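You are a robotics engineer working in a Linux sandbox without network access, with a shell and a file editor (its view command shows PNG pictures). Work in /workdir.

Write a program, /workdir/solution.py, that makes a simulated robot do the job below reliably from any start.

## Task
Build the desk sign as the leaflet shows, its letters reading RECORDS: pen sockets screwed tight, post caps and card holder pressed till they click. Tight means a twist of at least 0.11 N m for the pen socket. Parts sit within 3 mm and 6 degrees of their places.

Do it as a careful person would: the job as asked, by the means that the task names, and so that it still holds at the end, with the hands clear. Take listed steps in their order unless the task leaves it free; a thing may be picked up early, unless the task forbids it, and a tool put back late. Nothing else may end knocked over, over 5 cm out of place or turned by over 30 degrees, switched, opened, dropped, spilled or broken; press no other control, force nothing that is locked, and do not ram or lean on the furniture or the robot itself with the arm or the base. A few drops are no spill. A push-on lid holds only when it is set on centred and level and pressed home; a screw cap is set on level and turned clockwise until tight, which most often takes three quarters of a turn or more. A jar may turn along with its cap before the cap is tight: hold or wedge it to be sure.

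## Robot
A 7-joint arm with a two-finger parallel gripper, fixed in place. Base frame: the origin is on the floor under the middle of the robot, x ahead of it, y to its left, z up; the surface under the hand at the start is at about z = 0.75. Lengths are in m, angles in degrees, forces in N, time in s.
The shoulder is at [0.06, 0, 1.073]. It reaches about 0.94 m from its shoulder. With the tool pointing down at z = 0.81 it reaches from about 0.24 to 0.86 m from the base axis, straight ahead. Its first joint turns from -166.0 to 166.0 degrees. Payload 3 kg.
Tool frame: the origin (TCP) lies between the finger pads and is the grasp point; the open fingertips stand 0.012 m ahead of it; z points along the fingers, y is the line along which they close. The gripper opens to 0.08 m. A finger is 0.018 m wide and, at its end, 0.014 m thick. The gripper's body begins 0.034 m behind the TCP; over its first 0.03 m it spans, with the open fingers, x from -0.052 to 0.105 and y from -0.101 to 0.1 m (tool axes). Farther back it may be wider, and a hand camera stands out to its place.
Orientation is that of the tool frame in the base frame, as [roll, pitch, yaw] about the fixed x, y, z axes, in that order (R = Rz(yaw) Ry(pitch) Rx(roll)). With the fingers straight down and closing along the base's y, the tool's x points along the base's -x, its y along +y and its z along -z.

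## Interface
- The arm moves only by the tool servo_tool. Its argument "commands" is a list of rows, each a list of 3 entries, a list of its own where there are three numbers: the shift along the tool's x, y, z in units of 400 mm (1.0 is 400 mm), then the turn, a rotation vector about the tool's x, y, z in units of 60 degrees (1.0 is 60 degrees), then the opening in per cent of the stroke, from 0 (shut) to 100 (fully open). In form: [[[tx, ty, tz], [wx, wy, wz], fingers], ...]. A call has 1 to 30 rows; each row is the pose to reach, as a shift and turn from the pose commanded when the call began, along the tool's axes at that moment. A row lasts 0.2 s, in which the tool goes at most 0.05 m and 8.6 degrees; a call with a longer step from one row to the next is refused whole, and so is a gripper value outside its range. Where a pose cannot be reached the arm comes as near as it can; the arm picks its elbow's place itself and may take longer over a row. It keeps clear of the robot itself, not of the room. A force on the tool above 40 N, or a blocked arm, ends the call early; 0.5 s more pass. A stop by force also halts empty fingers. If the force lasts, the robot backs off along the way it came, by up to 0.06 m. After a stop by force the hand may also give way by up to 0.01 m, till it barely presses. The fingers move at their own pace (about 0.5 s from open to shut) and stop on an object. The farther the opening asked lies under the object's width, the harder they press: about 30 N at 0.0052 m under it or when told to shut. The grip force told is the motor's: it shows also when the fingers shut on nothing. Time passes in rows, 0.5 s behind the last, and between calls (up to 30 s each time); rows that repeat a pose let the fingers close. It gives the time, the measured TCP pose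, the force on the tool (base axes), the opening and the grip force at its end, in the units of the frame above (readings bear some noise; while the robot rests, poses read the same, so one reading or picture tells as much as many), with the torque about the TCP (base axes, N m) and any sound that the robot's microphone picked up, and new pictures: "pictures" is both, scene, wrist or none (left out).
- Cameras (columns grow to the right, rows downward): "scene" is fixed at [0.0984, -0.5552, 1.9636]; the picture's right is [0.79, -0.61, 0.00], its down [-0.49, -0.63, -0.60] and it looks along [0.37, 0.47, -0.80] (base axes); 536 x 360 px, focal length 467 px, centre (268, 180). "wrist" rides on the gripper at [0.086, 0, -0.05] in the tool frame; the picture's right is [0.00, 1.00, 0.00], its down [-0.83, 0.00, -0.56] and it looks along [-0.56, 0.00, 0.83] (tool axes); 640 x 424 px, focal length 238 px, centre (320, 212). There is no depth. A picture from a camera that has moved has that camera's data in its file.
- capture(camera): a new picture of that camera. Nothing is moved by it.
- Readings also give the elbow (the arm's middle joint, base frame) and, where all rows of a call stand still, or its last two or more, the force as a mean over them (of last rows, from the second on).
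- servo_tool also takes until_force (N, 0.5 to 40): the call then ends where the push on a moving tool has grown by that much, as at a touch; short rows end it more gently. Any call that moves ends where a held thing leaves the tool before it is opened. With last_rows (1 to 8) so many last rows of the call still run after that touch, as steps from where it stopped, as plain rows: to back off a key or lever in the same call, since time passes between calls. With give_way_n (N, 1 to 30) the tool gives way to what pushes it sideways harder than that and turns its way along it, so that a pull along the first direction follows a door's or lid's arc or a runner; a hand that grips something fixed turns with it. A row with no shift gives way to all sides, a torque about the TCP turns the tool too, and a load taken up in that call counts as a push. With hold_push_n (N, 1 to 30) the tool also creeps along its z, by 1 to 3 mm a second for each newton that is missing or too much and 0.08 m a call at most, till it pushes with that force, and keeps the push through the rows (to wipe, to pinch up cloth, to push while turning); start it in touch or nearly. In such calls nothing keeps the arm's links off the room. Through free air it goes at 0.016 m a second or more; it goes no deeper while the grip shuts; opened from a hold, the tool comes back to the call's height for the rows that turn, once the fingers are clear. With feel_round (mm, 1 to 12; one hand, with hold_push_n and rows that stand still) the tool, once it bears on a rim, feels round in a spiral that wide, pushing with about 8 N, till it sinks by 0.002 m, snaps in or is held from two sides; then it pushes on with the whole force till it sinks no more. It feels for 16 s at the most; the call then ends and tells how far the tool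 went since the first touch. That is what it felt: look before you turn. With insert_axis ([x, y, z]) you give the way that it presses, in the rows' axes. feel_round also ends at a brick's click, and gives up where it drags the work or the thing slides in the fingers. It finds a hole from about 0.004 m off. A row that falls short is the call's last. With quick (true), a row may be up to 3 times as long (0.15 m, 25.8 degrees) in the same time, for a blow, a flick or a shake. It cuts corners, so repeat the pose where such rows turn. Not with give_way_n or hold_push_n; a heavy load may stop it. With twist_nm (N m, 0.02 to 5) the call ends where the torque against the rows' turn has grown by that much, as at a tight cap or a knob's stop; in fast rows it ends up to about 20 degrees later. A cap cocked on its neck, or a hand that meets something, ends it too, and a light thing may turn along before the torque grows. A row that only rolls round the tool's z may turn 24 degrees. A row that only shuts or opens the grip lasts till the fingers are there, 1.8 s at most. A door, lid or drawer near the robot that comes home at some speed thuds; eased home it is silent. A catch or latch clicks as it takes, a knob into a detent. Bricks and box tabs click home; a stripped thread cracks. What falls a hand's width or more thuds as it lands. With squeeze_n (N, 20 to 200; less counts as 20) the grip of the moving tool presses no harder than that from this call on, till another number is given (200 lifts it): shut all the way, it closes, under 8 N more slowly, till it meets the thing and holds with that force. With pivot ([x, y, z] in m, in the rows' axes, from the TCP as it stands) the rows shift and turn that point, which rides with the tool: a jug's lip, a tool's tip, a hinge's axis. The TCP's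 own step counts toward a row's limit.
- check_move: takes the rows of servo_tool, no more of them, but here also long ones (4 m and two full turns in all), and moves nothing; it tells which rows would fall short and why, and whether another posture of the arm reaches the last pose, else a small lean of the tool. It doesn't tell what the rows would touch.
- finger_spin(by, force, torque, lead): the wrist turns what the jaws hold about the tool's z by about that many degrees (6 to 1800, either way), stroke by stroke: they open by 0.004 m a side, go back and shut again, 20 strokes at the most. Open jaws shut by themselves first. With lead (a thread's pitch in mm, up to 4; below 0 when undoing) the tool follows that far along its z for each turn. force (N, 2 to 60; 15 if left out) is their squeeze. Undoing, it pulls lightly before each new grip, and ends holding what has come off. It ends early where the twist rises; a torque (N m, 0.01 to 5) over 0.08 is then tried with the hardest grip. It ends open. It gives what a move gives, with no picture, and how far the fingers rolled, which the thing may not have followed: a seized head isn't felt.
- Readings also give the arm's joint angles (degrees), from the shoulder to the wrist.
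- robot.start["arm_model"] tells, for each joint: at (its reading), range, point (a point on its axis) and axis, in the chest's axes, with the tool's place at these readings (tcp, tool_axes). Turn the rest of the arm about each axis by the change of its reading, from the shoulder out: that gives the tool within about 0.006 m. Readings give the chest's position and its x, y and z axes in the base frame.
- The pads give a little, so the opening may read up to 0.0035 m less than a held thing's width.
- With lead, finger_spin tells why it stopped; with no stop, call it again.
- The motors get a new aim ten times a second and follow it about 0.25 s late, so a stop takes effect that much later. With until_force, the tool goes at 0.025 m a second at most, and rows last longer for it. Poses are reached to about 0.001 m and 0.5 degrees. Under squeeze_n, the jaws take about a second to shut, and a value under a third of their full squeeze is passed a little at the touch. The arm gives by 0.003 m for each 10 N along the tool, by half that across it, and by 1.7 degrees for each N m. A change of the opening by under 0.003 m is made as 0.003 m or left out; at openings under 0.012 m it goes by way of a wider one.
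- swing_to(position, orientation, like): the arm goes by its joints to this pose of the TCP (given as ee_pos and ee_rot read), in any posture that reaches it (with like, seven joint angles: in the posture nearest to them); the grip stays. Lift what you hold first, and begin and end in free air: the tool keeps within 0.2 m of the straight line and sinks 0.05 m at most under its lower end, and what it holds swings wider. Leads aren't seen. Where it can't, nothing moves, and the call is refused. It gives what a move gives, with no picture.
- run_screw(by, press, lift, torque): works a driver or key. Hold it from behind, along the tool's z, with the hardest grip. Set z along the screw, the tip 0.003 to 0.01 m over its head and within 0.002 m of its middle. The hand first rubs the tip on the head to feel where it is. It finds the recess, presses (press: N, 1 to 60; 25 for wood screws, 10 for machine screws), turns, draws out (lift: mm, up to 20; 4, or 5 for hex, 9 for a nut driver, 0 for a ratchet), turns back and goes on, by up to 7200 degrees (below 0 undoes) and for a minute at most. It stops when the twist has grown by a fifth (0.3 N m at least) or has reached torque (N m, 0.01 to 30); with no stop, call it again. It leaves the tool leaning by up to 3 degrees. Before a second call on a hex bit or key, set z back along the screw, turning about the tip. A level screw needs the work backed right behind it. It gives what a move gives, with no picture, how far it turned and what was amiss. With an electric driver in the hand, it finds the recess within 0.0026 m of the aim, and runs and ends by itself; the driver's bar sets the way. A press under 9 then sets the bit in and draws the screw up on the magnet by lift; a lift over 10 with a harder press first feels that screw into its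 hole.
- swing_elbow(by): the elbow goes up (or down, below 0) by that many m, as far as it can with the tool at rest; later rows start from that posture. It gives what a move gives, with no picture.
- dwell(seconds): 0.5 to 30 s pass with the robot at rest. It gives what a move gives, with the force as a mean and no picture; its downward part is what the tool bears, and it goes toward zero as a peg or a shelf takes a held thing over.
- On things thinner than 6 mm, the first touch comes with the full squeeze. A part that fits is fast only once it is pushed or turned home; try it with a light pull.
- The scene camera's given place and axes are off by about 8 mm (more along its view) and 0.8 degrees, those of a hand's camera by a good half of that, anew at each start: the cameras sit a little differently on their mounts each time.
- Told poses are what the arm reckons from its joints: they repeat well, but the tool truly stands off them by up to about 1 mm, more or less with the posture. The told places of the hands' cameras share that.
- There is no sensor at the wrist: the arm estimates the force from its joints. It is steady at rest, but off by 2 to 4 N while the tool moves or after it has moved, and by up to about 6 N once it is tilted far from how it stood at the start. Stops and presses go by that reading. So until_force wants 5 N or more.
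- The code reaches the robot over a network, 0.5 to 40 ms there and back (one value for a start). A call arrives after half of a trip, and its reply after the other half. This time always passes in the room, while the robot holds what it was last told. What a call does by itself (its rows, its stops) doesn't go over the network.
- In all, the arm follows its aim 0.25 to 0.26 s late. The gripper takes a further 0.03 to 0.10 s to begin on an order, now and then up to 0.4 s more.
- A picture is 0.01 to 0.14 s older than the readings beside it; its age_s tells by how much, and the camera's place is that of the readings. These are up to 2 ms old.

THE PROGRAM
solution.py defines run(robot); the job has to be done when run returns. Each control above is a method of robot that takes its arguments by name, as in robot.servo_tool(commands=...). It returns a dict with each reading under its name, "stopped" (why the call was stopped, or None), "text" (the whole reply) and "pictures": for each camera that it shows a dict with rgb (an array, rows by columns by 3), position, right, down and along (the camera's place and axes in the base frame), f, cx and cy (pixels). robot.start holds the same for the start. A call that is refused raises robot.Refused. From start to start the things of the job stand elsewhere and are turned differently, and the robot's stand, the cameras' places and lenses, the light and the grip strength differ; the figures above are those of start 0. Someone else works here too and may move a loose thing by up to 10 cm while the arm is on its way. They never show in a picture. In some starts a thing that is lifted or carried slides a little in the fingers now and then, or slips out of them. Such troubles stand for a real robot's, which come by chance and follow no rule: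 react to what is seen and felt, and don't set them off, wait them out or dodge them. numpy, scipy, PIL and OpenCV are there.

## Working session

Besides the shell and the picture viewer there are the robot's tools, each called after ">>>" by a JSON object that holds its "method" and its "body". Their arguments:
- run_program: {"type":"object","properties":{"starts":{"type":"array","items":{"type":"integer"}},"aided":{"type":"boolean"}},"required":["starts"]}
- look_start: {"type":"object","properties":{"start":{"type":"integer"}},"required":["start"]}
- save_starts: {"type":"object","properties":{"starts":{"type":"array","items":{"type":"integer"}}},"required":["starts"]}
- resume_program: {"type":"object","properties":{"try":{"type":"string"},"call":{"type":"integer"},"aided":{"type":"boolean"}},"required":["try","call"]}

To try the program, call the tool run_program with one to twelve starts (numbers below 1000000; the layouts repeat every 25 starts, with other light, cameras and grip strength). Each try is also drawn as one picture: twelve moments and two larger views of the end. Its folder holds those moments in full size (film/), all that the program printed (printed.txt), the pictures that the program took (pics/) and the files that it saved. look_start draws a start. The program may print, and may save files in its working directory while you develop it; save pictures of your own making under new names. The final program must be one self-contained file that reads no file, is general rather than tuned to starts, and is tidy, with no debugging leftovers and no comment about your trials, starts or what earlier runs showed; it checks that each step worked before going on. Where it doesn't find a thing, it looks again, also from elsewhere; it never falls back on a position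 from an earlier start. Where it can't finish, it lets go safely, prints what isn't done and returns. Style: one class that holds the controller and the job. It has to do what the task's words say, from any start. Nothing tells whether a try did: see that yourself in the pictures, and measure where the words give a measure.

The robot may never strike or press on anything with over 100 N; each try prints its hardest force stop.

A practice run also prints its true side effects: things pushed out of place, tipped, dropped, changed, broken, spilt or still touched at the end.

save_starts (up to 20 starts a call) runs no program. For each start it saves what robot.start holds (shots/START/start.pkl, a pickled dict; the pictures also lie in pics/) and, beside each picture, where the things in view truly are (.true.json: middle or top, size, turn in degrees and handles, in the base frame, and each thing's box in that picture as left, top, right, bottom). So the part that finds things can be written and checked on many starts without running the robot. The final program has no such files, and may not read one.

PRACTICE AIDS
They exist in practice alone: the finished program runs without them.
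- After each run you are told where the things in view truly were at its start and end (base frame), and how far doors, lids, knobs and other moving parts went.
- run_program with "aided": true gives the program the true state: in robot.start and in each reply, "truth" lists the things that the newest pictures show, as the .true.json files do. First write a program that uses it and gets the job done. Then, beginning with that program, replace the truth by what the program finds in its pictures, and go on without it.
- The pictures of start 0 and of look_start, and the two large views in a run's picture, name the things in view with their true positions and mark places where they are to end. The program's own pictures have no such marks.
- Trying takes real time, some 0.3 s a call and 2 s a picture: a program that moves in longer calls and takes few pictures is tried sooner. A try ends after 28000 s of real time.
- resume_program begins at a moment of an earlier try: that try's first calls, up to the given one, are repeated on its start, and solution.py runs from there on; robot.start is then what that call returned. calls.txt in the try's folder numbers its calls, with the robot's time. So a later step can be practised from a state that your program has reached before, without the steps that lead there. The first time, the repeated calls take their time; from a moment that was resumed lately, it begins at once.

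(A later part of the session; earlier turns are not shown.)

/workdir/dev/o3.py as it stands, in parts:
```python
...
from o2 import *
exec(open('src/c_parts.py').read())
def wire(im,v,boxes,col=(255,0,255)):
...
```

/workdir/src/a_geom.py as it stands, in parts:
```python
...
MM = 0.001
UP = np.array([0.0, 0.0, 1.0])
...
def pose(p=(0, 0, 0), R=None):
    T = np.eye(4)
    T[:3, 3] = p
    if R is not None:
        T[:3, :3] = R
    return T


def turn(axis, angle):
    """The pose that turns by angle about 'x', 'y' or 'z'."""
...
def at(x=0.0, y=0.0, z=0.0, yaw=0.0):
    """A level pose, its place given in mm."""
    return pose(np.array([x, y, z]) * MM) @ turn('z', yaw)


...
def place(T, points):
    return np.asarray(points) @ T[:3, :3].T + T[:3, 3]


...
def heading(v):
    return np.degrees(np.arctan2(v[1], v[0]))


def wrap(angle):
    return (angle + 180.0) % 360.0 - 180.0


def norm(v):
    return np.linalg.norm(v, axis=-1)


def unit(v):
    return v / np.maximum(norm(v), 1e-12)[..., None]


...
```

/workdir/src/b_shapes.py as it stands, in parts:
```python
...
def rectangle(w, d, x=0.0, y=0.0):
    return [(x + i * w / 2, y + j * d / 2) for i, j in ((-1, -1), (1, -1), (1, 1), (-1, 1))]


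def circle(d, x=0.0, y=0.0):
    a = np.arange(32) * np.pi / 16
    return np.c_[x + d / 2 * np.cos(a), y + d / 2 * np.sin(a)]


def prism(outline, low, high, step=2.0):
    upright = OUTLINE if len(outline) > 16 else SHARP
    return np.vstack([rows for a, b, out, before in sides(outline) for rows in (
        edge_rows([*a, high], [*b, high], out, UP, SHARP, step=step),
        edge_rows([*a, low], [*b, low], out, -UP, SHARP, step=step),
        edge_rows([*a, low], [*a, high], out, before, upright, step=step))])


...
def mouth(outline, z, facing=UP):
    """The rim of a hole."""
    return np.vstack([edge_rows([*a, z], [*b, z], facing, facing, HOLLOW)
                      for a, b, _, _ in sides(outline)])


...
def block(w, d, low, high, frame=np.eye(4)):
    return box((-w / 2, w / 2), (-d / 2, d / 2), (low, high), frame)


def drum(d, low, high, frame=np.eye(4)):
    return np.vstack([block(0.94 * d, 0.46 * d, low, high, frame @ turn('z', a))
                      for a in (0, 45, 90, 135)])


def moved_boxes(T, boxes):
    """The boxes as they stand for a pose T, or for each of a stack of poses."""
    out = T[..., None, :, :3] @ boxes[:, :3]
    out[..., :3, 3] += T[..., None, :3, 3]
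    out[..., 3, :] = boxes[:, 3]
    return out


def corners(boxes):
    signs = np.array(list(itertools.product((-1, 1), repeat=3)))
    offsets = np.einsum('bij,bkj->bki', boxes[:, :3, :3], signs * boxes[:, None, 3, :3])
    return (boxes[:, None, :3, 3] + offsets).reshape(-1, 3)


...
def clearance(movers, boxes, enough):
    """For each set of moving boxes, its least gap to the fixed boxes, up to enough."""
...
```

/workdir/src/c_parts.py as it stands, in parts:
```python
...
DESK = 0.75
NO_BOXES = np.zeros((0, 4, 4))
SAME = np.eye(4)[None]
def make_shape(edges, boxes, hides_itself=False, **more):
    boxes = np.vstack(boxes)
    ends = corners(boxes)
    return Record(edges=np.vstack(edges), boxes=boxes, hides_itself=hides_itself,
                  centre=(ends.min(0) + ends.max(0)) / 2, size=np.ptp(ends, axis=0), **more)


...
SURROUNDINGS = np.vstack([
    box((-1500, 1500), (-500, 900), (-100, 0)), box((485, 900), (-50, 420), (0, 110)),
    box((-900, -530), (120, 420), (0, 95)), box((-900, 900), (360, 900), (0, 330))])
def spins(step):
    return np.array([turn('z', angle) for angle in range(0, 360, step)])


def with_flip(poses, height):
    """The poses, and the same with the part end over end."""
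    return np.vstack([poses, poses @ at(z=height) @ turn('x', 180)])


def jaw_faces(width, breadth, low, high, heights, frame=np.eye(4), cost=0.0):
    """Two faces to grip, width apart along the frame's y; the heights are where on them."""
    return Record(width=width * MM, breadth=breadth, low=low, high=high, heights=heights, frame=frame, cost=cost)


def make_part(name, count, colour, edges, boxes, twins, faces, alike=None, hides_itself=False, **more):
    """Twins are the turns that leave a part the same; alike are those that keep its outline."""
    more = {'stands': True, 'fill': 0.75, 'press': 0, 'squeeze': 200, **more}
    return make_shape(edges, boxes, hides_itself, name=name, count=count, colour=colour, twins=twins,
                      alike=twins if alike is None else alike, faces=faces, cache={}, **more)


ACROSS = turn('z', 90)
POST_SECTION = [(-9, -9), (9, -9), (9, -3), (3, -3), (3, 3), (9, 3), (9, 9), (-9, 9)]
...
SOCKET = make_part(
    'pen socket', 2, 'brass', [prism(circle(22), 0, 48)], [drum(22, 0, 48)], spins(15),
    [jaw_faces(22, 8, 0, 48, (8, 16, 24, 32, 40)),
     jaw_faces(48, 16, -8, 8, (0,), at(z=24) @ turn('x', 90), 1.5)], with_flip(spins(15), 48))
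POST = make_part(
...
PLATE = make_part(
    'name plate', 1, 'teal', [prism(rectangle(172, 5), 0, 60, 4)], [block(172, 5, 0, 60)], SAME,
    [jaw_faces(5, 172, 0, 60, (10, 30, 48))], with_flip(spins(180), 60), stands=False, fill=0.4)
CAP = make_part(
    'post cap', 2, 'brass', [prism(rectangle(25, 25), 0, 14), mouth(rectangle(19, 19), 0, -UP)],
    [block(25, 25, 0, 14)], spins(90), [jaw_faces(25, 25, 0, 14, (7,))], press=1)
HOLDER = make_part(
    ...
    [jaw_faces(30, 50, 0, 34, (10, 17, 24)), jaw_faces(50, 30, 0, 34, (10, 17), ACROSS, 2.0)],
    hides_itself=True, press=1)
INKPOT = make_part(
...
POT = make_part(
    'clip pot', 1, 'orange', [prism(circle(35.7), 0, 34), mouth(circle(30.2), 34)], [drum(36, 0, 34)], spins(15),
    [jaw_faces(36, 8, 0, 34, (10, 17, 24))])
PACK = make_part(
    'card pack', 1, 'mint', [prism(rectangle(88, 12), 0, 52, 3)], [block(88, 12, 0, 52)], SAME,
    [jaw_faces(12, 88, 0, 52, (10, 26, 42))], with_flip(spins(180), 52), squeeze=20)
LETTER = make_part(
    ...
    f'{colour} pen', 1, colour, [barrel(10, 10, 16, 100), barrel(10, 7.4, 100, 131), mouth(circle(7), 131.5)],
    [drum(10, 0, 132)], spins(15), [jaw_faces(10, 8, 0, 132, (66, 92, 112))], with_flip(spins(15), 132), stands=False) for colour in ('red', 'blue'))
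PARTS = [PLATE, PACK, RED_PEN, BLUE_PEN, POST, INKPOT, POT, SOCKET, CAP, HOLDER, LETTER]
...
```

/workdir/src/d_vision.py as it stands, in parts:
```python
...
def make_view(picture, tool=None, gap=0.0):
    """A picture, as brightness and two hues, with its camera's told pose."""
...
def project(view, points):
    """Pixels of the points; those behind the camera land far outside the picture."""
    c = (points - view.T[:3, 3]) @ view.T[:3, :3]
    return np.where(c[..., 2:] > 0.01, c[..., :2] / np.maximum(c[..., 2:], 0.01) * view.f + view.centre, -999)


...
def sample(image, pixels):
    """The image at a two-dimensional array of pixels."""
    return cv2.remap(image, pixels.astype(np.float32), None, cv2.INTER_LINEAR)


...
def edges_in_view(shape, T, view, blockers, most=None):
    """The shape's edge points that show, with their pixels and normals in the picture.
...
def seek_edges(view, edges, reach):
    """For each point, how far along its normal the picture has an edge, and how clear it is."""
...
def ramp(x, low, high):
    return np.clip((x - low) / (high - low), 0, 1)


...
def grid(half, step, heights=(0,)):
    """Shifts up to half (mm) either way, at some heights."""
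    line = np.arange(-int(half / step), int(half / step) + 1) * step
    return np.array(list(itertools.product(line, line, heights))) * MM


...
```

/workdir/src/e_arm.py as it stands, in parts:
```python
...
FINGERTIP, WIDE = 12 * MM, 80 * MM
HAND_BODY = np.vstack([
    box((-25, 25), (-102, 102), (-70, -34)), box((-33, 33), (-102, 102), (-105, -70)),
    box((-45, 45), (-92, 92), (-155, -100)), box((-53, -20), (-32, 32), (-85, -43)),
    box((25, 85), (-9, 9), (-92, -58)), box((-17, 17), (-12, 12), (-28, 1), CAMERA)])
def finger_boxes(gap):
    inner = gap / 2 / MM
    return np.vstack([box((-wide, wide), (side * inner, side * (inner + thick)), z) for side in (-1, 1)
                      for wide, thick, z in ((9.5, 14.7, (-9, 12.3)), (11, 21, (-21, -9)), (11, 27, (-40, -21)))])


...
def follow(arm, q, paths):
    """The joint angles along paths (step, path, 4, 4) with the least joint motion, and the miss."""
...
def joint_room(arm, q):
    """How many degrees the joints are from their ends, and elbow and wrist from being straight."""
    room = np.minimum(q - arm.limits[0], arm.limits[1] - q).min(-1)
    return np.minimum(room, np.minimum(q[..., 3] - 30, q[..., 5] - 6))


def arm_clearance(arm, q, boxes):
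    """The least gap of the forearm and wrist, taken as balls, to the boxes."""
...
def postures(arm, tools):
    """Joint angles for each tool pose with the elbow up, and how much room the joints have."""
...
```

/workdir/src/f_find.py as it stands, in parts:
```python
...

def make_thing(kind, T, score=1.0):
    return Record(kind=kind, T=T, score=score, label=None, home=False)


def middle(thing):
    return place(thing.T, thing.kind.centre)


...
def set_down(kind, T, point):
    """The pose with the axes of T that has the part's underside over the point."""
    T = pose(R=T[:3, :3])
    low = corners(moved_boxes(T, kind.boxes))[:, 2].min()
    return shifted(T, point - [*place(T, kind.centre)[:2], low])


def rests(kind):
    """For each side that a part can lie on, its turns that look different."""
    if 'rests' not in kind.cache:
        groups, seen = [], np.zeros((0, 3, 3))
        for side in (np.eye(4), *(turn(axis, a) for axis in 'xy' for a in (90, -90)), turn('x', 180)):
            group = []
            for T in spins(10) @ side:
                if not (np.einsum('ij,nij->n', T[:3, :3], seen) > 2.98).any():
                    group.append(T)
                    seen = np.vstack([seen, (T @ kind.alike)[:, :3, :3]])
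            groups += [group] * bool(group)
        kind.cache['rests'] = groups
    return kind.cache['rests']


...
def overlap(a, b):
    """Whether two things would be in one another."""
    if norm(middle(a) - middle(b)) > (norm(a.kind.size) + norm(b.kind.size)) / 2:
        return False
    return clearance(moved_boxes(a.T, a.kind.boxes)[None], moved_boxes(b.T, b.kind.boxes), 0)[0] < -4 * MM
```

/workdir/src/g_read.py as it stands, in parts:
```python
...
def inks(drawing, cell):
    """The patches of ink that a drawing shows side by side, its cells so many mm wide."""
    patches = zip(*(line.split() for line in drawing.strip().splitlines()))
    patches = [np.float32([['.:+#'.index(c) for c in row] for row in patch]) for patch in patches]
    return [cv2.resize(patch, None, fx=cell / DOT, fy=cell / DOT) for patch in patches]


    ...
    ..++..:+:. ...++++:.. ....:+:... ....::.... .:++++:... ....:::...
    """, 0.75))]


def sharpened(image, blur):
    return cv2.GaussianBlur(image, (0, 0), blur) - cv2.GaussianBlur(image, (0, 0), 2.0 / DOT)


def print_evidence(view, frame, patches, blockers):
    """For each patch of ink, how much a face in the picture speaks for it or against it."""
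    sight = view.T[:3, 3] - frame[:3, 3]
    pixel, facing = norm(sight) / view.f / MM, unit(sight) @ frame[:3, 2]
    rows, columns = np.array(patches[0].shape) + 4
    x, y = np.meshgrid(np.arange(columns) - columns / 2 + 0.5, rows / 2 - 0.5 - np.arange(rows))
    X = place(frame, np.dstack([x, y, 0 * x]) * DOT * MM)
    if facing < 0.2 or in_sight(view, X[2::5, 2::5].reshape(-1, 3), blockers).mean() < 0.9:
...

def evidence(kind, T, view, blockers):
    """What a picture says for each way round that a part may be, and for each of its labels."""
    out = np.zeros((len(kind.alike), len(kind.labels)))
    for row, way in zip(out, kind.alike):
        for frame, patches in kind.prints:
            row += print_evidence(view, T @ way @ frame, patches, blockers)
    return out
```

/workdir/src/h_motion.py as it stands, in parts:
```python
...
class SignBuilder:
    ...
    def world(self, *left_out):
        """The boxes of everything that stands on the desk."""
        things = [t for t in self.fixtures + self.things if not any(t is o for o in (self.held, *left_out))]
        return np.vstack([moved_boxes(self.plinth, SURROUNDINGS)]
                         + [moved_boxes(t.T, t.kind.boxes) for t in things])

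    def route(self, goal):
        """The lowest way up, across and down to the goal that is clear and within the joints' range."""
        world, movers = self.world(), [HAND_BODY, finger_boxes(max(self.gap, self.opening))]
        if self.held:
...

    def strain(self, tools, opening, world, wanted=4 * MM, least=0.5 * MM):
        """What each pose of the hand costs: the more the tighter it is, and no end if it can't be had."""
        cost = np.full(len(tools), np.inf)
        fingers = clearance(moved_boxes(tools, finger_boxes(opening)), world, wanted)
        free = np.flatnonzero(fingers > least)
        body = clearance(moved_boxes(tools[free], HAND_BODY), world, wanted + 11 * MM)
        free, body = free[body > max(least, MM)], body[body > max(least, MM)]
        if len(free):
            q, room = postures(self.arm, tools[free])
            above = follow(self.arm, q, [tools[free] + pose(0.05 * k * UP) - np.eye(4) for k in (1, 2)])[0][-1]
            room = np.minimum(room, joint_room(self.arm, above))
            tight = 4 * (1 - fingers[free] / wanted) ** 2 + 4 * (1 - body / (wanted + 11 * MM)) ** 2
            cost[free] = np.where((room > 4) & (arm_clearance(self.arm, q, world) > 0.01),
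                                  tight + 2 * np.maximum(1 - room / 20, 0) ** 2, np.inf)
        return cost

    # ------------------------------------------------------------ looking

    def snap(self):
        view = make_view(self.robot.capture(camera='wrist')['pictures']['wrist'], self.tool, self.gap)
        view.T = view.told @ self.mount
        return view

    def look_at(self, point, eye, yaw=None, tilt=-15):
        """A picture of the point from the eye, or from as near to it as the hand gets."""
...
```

```bash
cd /workdir; python - <<'E'
import re
s=open('src/c_parts.py').read()
a=s.index('def make_part'); b=s.index('ACROSS = ')
s=s[:a]+'''def make_part(name, count, colour, edges, boxes, twins, faces, ways=SAME, hides_itself=False, **more):
    """Twins are the turns that leave a part the same; ways are those that only keep its outline."""
    more = {'fill': 0.75, 'squeeze': 200, 'labels': ' ', 'prints': [], 'tells': None, **more}
    return make_shape(edges, boxes, hides_itself, name=name, count=count, colour=colour, twins=twins,
                      ways=ways, faces=faces, cache={}, **more)


'''+s[b:]
s=s.replace('''at(z=24) @ turn('x', 90), 1.5)], with_flip(spins(15), 48))''','''at(z=24) @ turn('x', 90), 1.5)], with_flip(SAME, 48))''')
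s=s.replace('''[block(172, 5, 0, 60)], SAME,
    [jaw_faces(5, 172, 0, 60, (10, 30, 48))], with_flip(spins(180), 60), stands=False, fill=0.4)''','''[block(172, 5, 0, 60)], spins(180),
    [jaw_faces(5, 172, 0, 60, (10, 30, 48))], with_flip(SAME, 60), fill=0.4)''')
s=s.replace('''    'post cap', 2, 'brass', [prism(rectangle(25, 25), 0, 14), mouth(rectangle(19, 19), 0, -UP)],
    [block(25, 25, 0, 14)], spins(90), [jaw_faces(25, 25, 0, 14, (7,))], press=1)''','''    'post cap', 2, 'brass', [prism(rectangle(25, 25), 0, 14)], [block(25, 25, 0, 14)], spins(90),
    [jaw_faces(25, 25, 0, 14, (7,))], with_flip(SAME, 14))''')
s=s.replace("hides_itself=True, press=1)","hides_itself=True)")
s=s.replace('''[prism(circle(35.7), 0, 34), mouth(circle(30.2), 34)], [drum(36, 0, 34)], spins(15),
    [jaw_faces(36, 8, 0, 34, (10, 17, 24))])''','''[prism(circle(35.7), 0, 34)], [drum(36, 0, 34)], spins(15),
    [jaw_faces(36, 8, 0, 34, (10, 17, 24))], with_flip(SAME, 34))''')
s=s.replace('''[block(88, 12, 0, 52)], SAME,
    [jaw_faces(12, 88, 0, 52, (10, 26, 42))], with_flip(spins(180), 52), squeeze=20)''','''[block(88, 12, 0, 52)], spins(180),
    [jaw_faces(12, 88, 0, 52, (10, 26, 42))], with_flip(SAME, 52), squeeze=20)''')
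s=s.replace('''(66, 92, 112))], with_flip(spins(15), 132), stands=False) for colour in ('red', 'blue'))''','''(66, 92, 112))], with_flip(SAME, 132))
    for colour in ('red', 'blue'))''')
open('src/c_parts.py','w').write(s)

s=open('src/f_find.py').read()
s=s.replace('''    return Record(kind=kind, T=T, score=score, label=None, home=False)''','''    return Record(kind=kind, T=T, score=score, home=False, in_hand=None, evidence=0.0)''')
s=s.replace('''(T @ kind.alike)[:, :3, :3]])''','''(T @ alike)[:, :3, :3]])''')
s=s.replace('''        groups, seen = [], np.zeros((0, 3, 3))
        for side in (np.eye(4), *(turn(axis, a) for axis in 'xy' for a in (90, -90)), turn('x', 180)):''','''        groups, seen, alike = [], np.zeros((0, 3, 3)), np.vstack(kind.ways[:, None] @ kind.twins)
        for side in SIDES:''')
s=s.replace('''def make_thing''','''SIDES = np.array([np.eye(4), *(turn(axis, a) for axis in 'xy' for a in (90, -90)), turn('x', 180)])


def make_thing''',1)
s=s.replace('''def middle(thing):''','''def boxes_of(*things):
    return np.vstack([NO_BOXES] + [moved_boxes(thing.T, thing.kind.boxes) for thing in things])


def middle(thing):''',1)
s=s.replace("clearance(moved_boxes(a.T, a.kind.boxes)[None], moved_boxes(b.T, b.kind.boxes), 0)","clearance(boxes_of(a)[None], boxes_of(b), 0)")
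s=s.replace('''def rests(kind):''','''def plinth_site(picture):
    """Roughly where the dark plinth lies between its two wooden trays, by the room's camera."""
    view, line = make_view(picture), np.arange(-1.1, 1.105, 0.01)
    X = np.stack(np.meshgrid(0.3 + line, line, [DESK + 0.015], indexing='ij'), -1)[:, :, 0]
    colours = sample(view.rgb, project(view, X)).astype(np.float32)
    warm = colours[..., 0] - colours[..., 2]
    warm = ramp(warm / np.percentile(warm[colours.any(-1)], 97), 0.2, 0.5).astype(np.float32)
    near, sites = grid(500, 10).reshape(101, 101, 3), []
    for yaw in range(-180, 180, 3):
        u, v, _ = place(turn('z', -yaw), near / MM).transpose(2, 0, 1)
        kernel = 0
        for left, right, front, back, weight in ((-440, -210, -95, 130, 1), (205, 445, -95, 130, 1), (-155, 155, -80, 75, -1),
                                                 (-450, 450, -200, -120, -1), (-520, -460, -100, 130, -0.3)):
            area = (u > left) & (u < right) & (v > front) & (v < back)
            kernel = kernel + weight * area / area.sum()
        vote = cv2.filter2D(warm, -1, kernel, borderType=cv2.BORDER_CONSTANT) - 9 * (X @ turn('z', yaw)[:3, 1] < 0.2)
        sites.append((vote.max(), yaw, X.reshape(-1, 3)[vote.argmax()]))
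    _, yaw, point = max(sites, key=lambda site: site[0])
    return pose([*point[:2], DESK]) @ turn('z', yaw)


def rests(kind):''',1)
open('src/f_find.py','w').write(s)

s=open('src/g_read.py').read()
s=s.replace('''    """, 0.75))]
''','''    """, 0.75))]
PACK.prints = [(side @ at(0, -6, 40) @ turn('x', 90), inks("""
    ....................................
    .+#++:#.#...+#++:...++++.+:.:#:+#++.
    .+:..:#.#...++.....++..+:+:.:#..#...
    .+#++:#.#...+###:..++..+++:.:#..#...
    .#+:::#.#...++.....++..#:++.:+..#...
    .#:..:#.###++##++...+##+.:#+#:..#...
    ..........:...::.....:.....:........
    """, 2.0)) for side in spins(180)]
SOCKET.tells = make_shape([mouth(circle(13), 48), mouth(circle(5), 0, -UP)], [SOCKET.boxes])
CAP.tells = make_shape([mouth(rectangle(19, 19), 0, -UP)], [CAP.boxes])
POT.tells = make_shape([mouth(circle(30.2), 34)], [POT.boxes])
''')
a=s.index('def evidence')
s=s[:a]+'''def hole_evidence(view, tells, T, blockers):
    """How much the picture speaks for the rims of a part's holes, or against them."""
    edges = edges_in_view(tells, T, view, blockers)
    if len(edges.X) < 8:
        return 0.0
    sight = view.T[:3, 3] - edges.X.mean(0)
    pixel, facing = norm(sight) / view.f / MM, abs(unit(sight) @ T[:3, 2])
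    offset, clear = seek_edges(view, edges, 2)
    return 2 * edges.share * min(facing / pixel, 1) ** 2 * (np.mean(clear / (1 + (offset / 1.5) ** 2)) - 0.4)


def read(thing, view, blockers):
    """Adds what a picture says for each way round that a thing may be, and for each of its labels."""
    kind, more = thing.kind, np.zeros((len(thing.kind.ways), len(thing.kind.labels)))
    for row, T in zip(more, thing.T @ kind.ways):
        for frame, patches in kind.prints:
            row += print_evidence(view, T @ frame, patches, blockers)
        if kind.tells:
            row += hole_evidence(view, kind.tells, T, blockers)
    thing.evidence = thing.evidence + more


def turn_right_way(thing, label=' '):
    """Gives a thing the pose that its evidence favours; tells how sure that is and whether it changed."""
    column = thing.evidence[:, thing.kind.labels.index(label)]
    best, lead = column.argmax(), np.diff(np.sort(np.r_[-9, column]))[-1]
    thing.T, thing.evidence = thing.T @ thing.kind.ways[best], thing.evidence[np.arange(len(column)) ^ best]
    return lead, best != 0
'''
open('src/g_read.py','w').write(s)
E
cat > src/g_take.py <<'E'

# ---------------------------------------------------------------- grips

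PLAY = 6 * MM       # by how much the open fingers are at least wider than a part
PAD = np.array([(x, 0, z) for x in (-7.2, -3.6, 0, 3.6, 7.2) for z in (-6, -2, 2, 6, 10)]) * MM


def grips(kind):
    """The ways to hold a part: the tool's pose in the part's frame, the width held and a cost."""
    if 'grips' not in kind.cache:
        found, flips = [], (0,) if (kind.twins[:, 0, 0] * kind.twins[:, 2, 2] < -0.99).any() else (0, 180)
        for face in kind.faces:
            for height, back, angle, flip in itertools.product(face.heights, (0, 4, 8, 12), range(0, 360, 15), flips):
                T = at(z=height) @ turn('y', angle) @ turn('z', flip) @ at(z=-back)
                x, _, z = place(T, PAD).T / MM
                share = np.mean((np.abs(x) < face.breadth / 2) & (z > face.low) & (z < face.high))
                share /= min(face.breadth / 14, 1)
                T = face.frame @ T
                if share > 0.35:
                    lever = norm(T[:3, 3] - kind.centre) / 0.05
                    found.append((T, face.width, face.cost + 3 * max(1 - share, 0) ** 2 + lever ** 2 + back / 100))
        T, width, cost = map(np.array, zip(*found))
        free = clearance(moved_boxes(T, HAND_BODY), kind.boxes, 5 * MM) >= 5 * MM
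        kind.cache['grips'] = Record(T=T[free], width=width[free], cost=cost[free])
    return kind.cache['grips']


def tilt_of(tools):
    return np.degrees(np.arccos(np.clip(-tools[..., 2, 2], -1, 1)))


def steady_sides(kind):
    """The poses in which a part rests safely on a flat top, and the cost of each grip there."""
    if 'sides' not in kind.cache:
        sides, all_grips = [], grips(kind)
        for T in (set_down(kind, side, np.zeros(3)) for side in SIDES):
            size = np.ptp(corners(moved_boxes(T, kind.boxes)), axis=0)
            if min(size[:2]) > 0.19 * size[2]:
                tools = T @ kind.twins[:, None] @ all_grips.T
                cost = (tilt_of(tools) / 45) ** 2 + np.where((np.abs(tools[..., 2, 1]) < 0.05) & (tilt_of(tools) < 65), 0, np.inf)
                some = np.isfinite(cost)
                cost[some] += tightness(tools[some], WIDE / 2, SURROUNDINGS[:1])
                sides.append(Record(T=T, cost=cost))
        kind.cache['sides'] = sides
    return kind.cache['sides']


def tightness(tools, opening, world, wanted=4 * MM, least=0.5 * MM):
    """What each pose of the hand costs for want of room; where it would touch, there is no end to it."""
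    cost, roomy = np.full(len(tools), np.inf), wanted + 11 * MM
    fingers = clearance(moved_boxes(tools, finger_boxes(opening)), world, wanted)
    free = np.flatnonzero(fingers > least)
    body = clearance(moved_boxes(tools[free], HAND_BODY), world, roomy)
    cost[free] = np.where(body > least + MM, 4 * (1 - fingers[free] / wanted) ** 2 + 4 * (1 - body / roomy) ** 2, np.inf)
    return cost


def squared_up(thing):
    """A thing's pose; if it is round and lies, rolled so that two of its faces to grip stand upright."""
    if len(thing.kind.twins) < 24 or abs(thing.T[2, 2]) > 0.97:
        return thing.T
    return thing.T @ turn('z', wrap(24 * heading(thing.T[2, :2])) / 24)
E
python - <<'E'
s=open('/workdir/src/h_motion.py').read()
a=s.index('    def strain'); b=s.index('    # ------------------------------------------------------------ looking')
s=s[:a]+'''    def strain(self, tools, opening, world, *room):
        """What each pose of the hand costs, for want of room and by how near the joints are to their ends."""
        cost = tightness(tools, opening, world, *room)
        free = np.flatnonzero(np.isfinite(cost))
        if len(free):
            rough = (tools[free, :3] * [20, 20, 20, 40]).round().reshape(len(free), -1)
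            _, some, like = np.unique(rough + 0.0, axis=0, return_index=True, return_inverse=True)
            q, room = postures(self.arm, tools[free[some]])
            above = follow(self.arm, q, [tools[free[some]] + pose(0.05 * k * UP) - np.eye(4) for k in (1, 2)])[0][-1]
            room = np.minimum(room, joint_room(self.arm, above))
            cost[free] += np.where((room > 4) & (arm_clearance(self.arm, q, world) > 0.01),
                                   2 * np.maximum(1 - room / 20, 0) ** 2, np.inf)[like.ravel()]
        return cost

'''+s[b:]
s=s.replace('''        things = [t for t in self.fixtures + self.things if not any(t is o for o in (self.held, *left_out))]
        return np.vstack([moved_boxes(self.plinth, SURROUNDINGS)]
                         + [moved_boxes(t.T, t.kind.boxes) for t in things])
''','''        things = [t for t in self.fixtures + self.things if not any(t is o for o in (self.held, *left_out))]
        return np.vstack([moved_boxes(self.plinth, SURROUNDINGS), boxes_of(*things)])

    def blockers(self, *left_out):
        """The boxes of everything that may hide a thing."""
        return np.vstack([self.world(*left_out)[1:], boxes_of(*filter(None, [self.held]))[:0 if self.held in left_out else None]])
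''')
open('/workdir/src/h_motion.py','w').write(s)
E
grep -n "Record" src/a_geom.py
```

```text
8:from types import SimpleNamespace as Record
```

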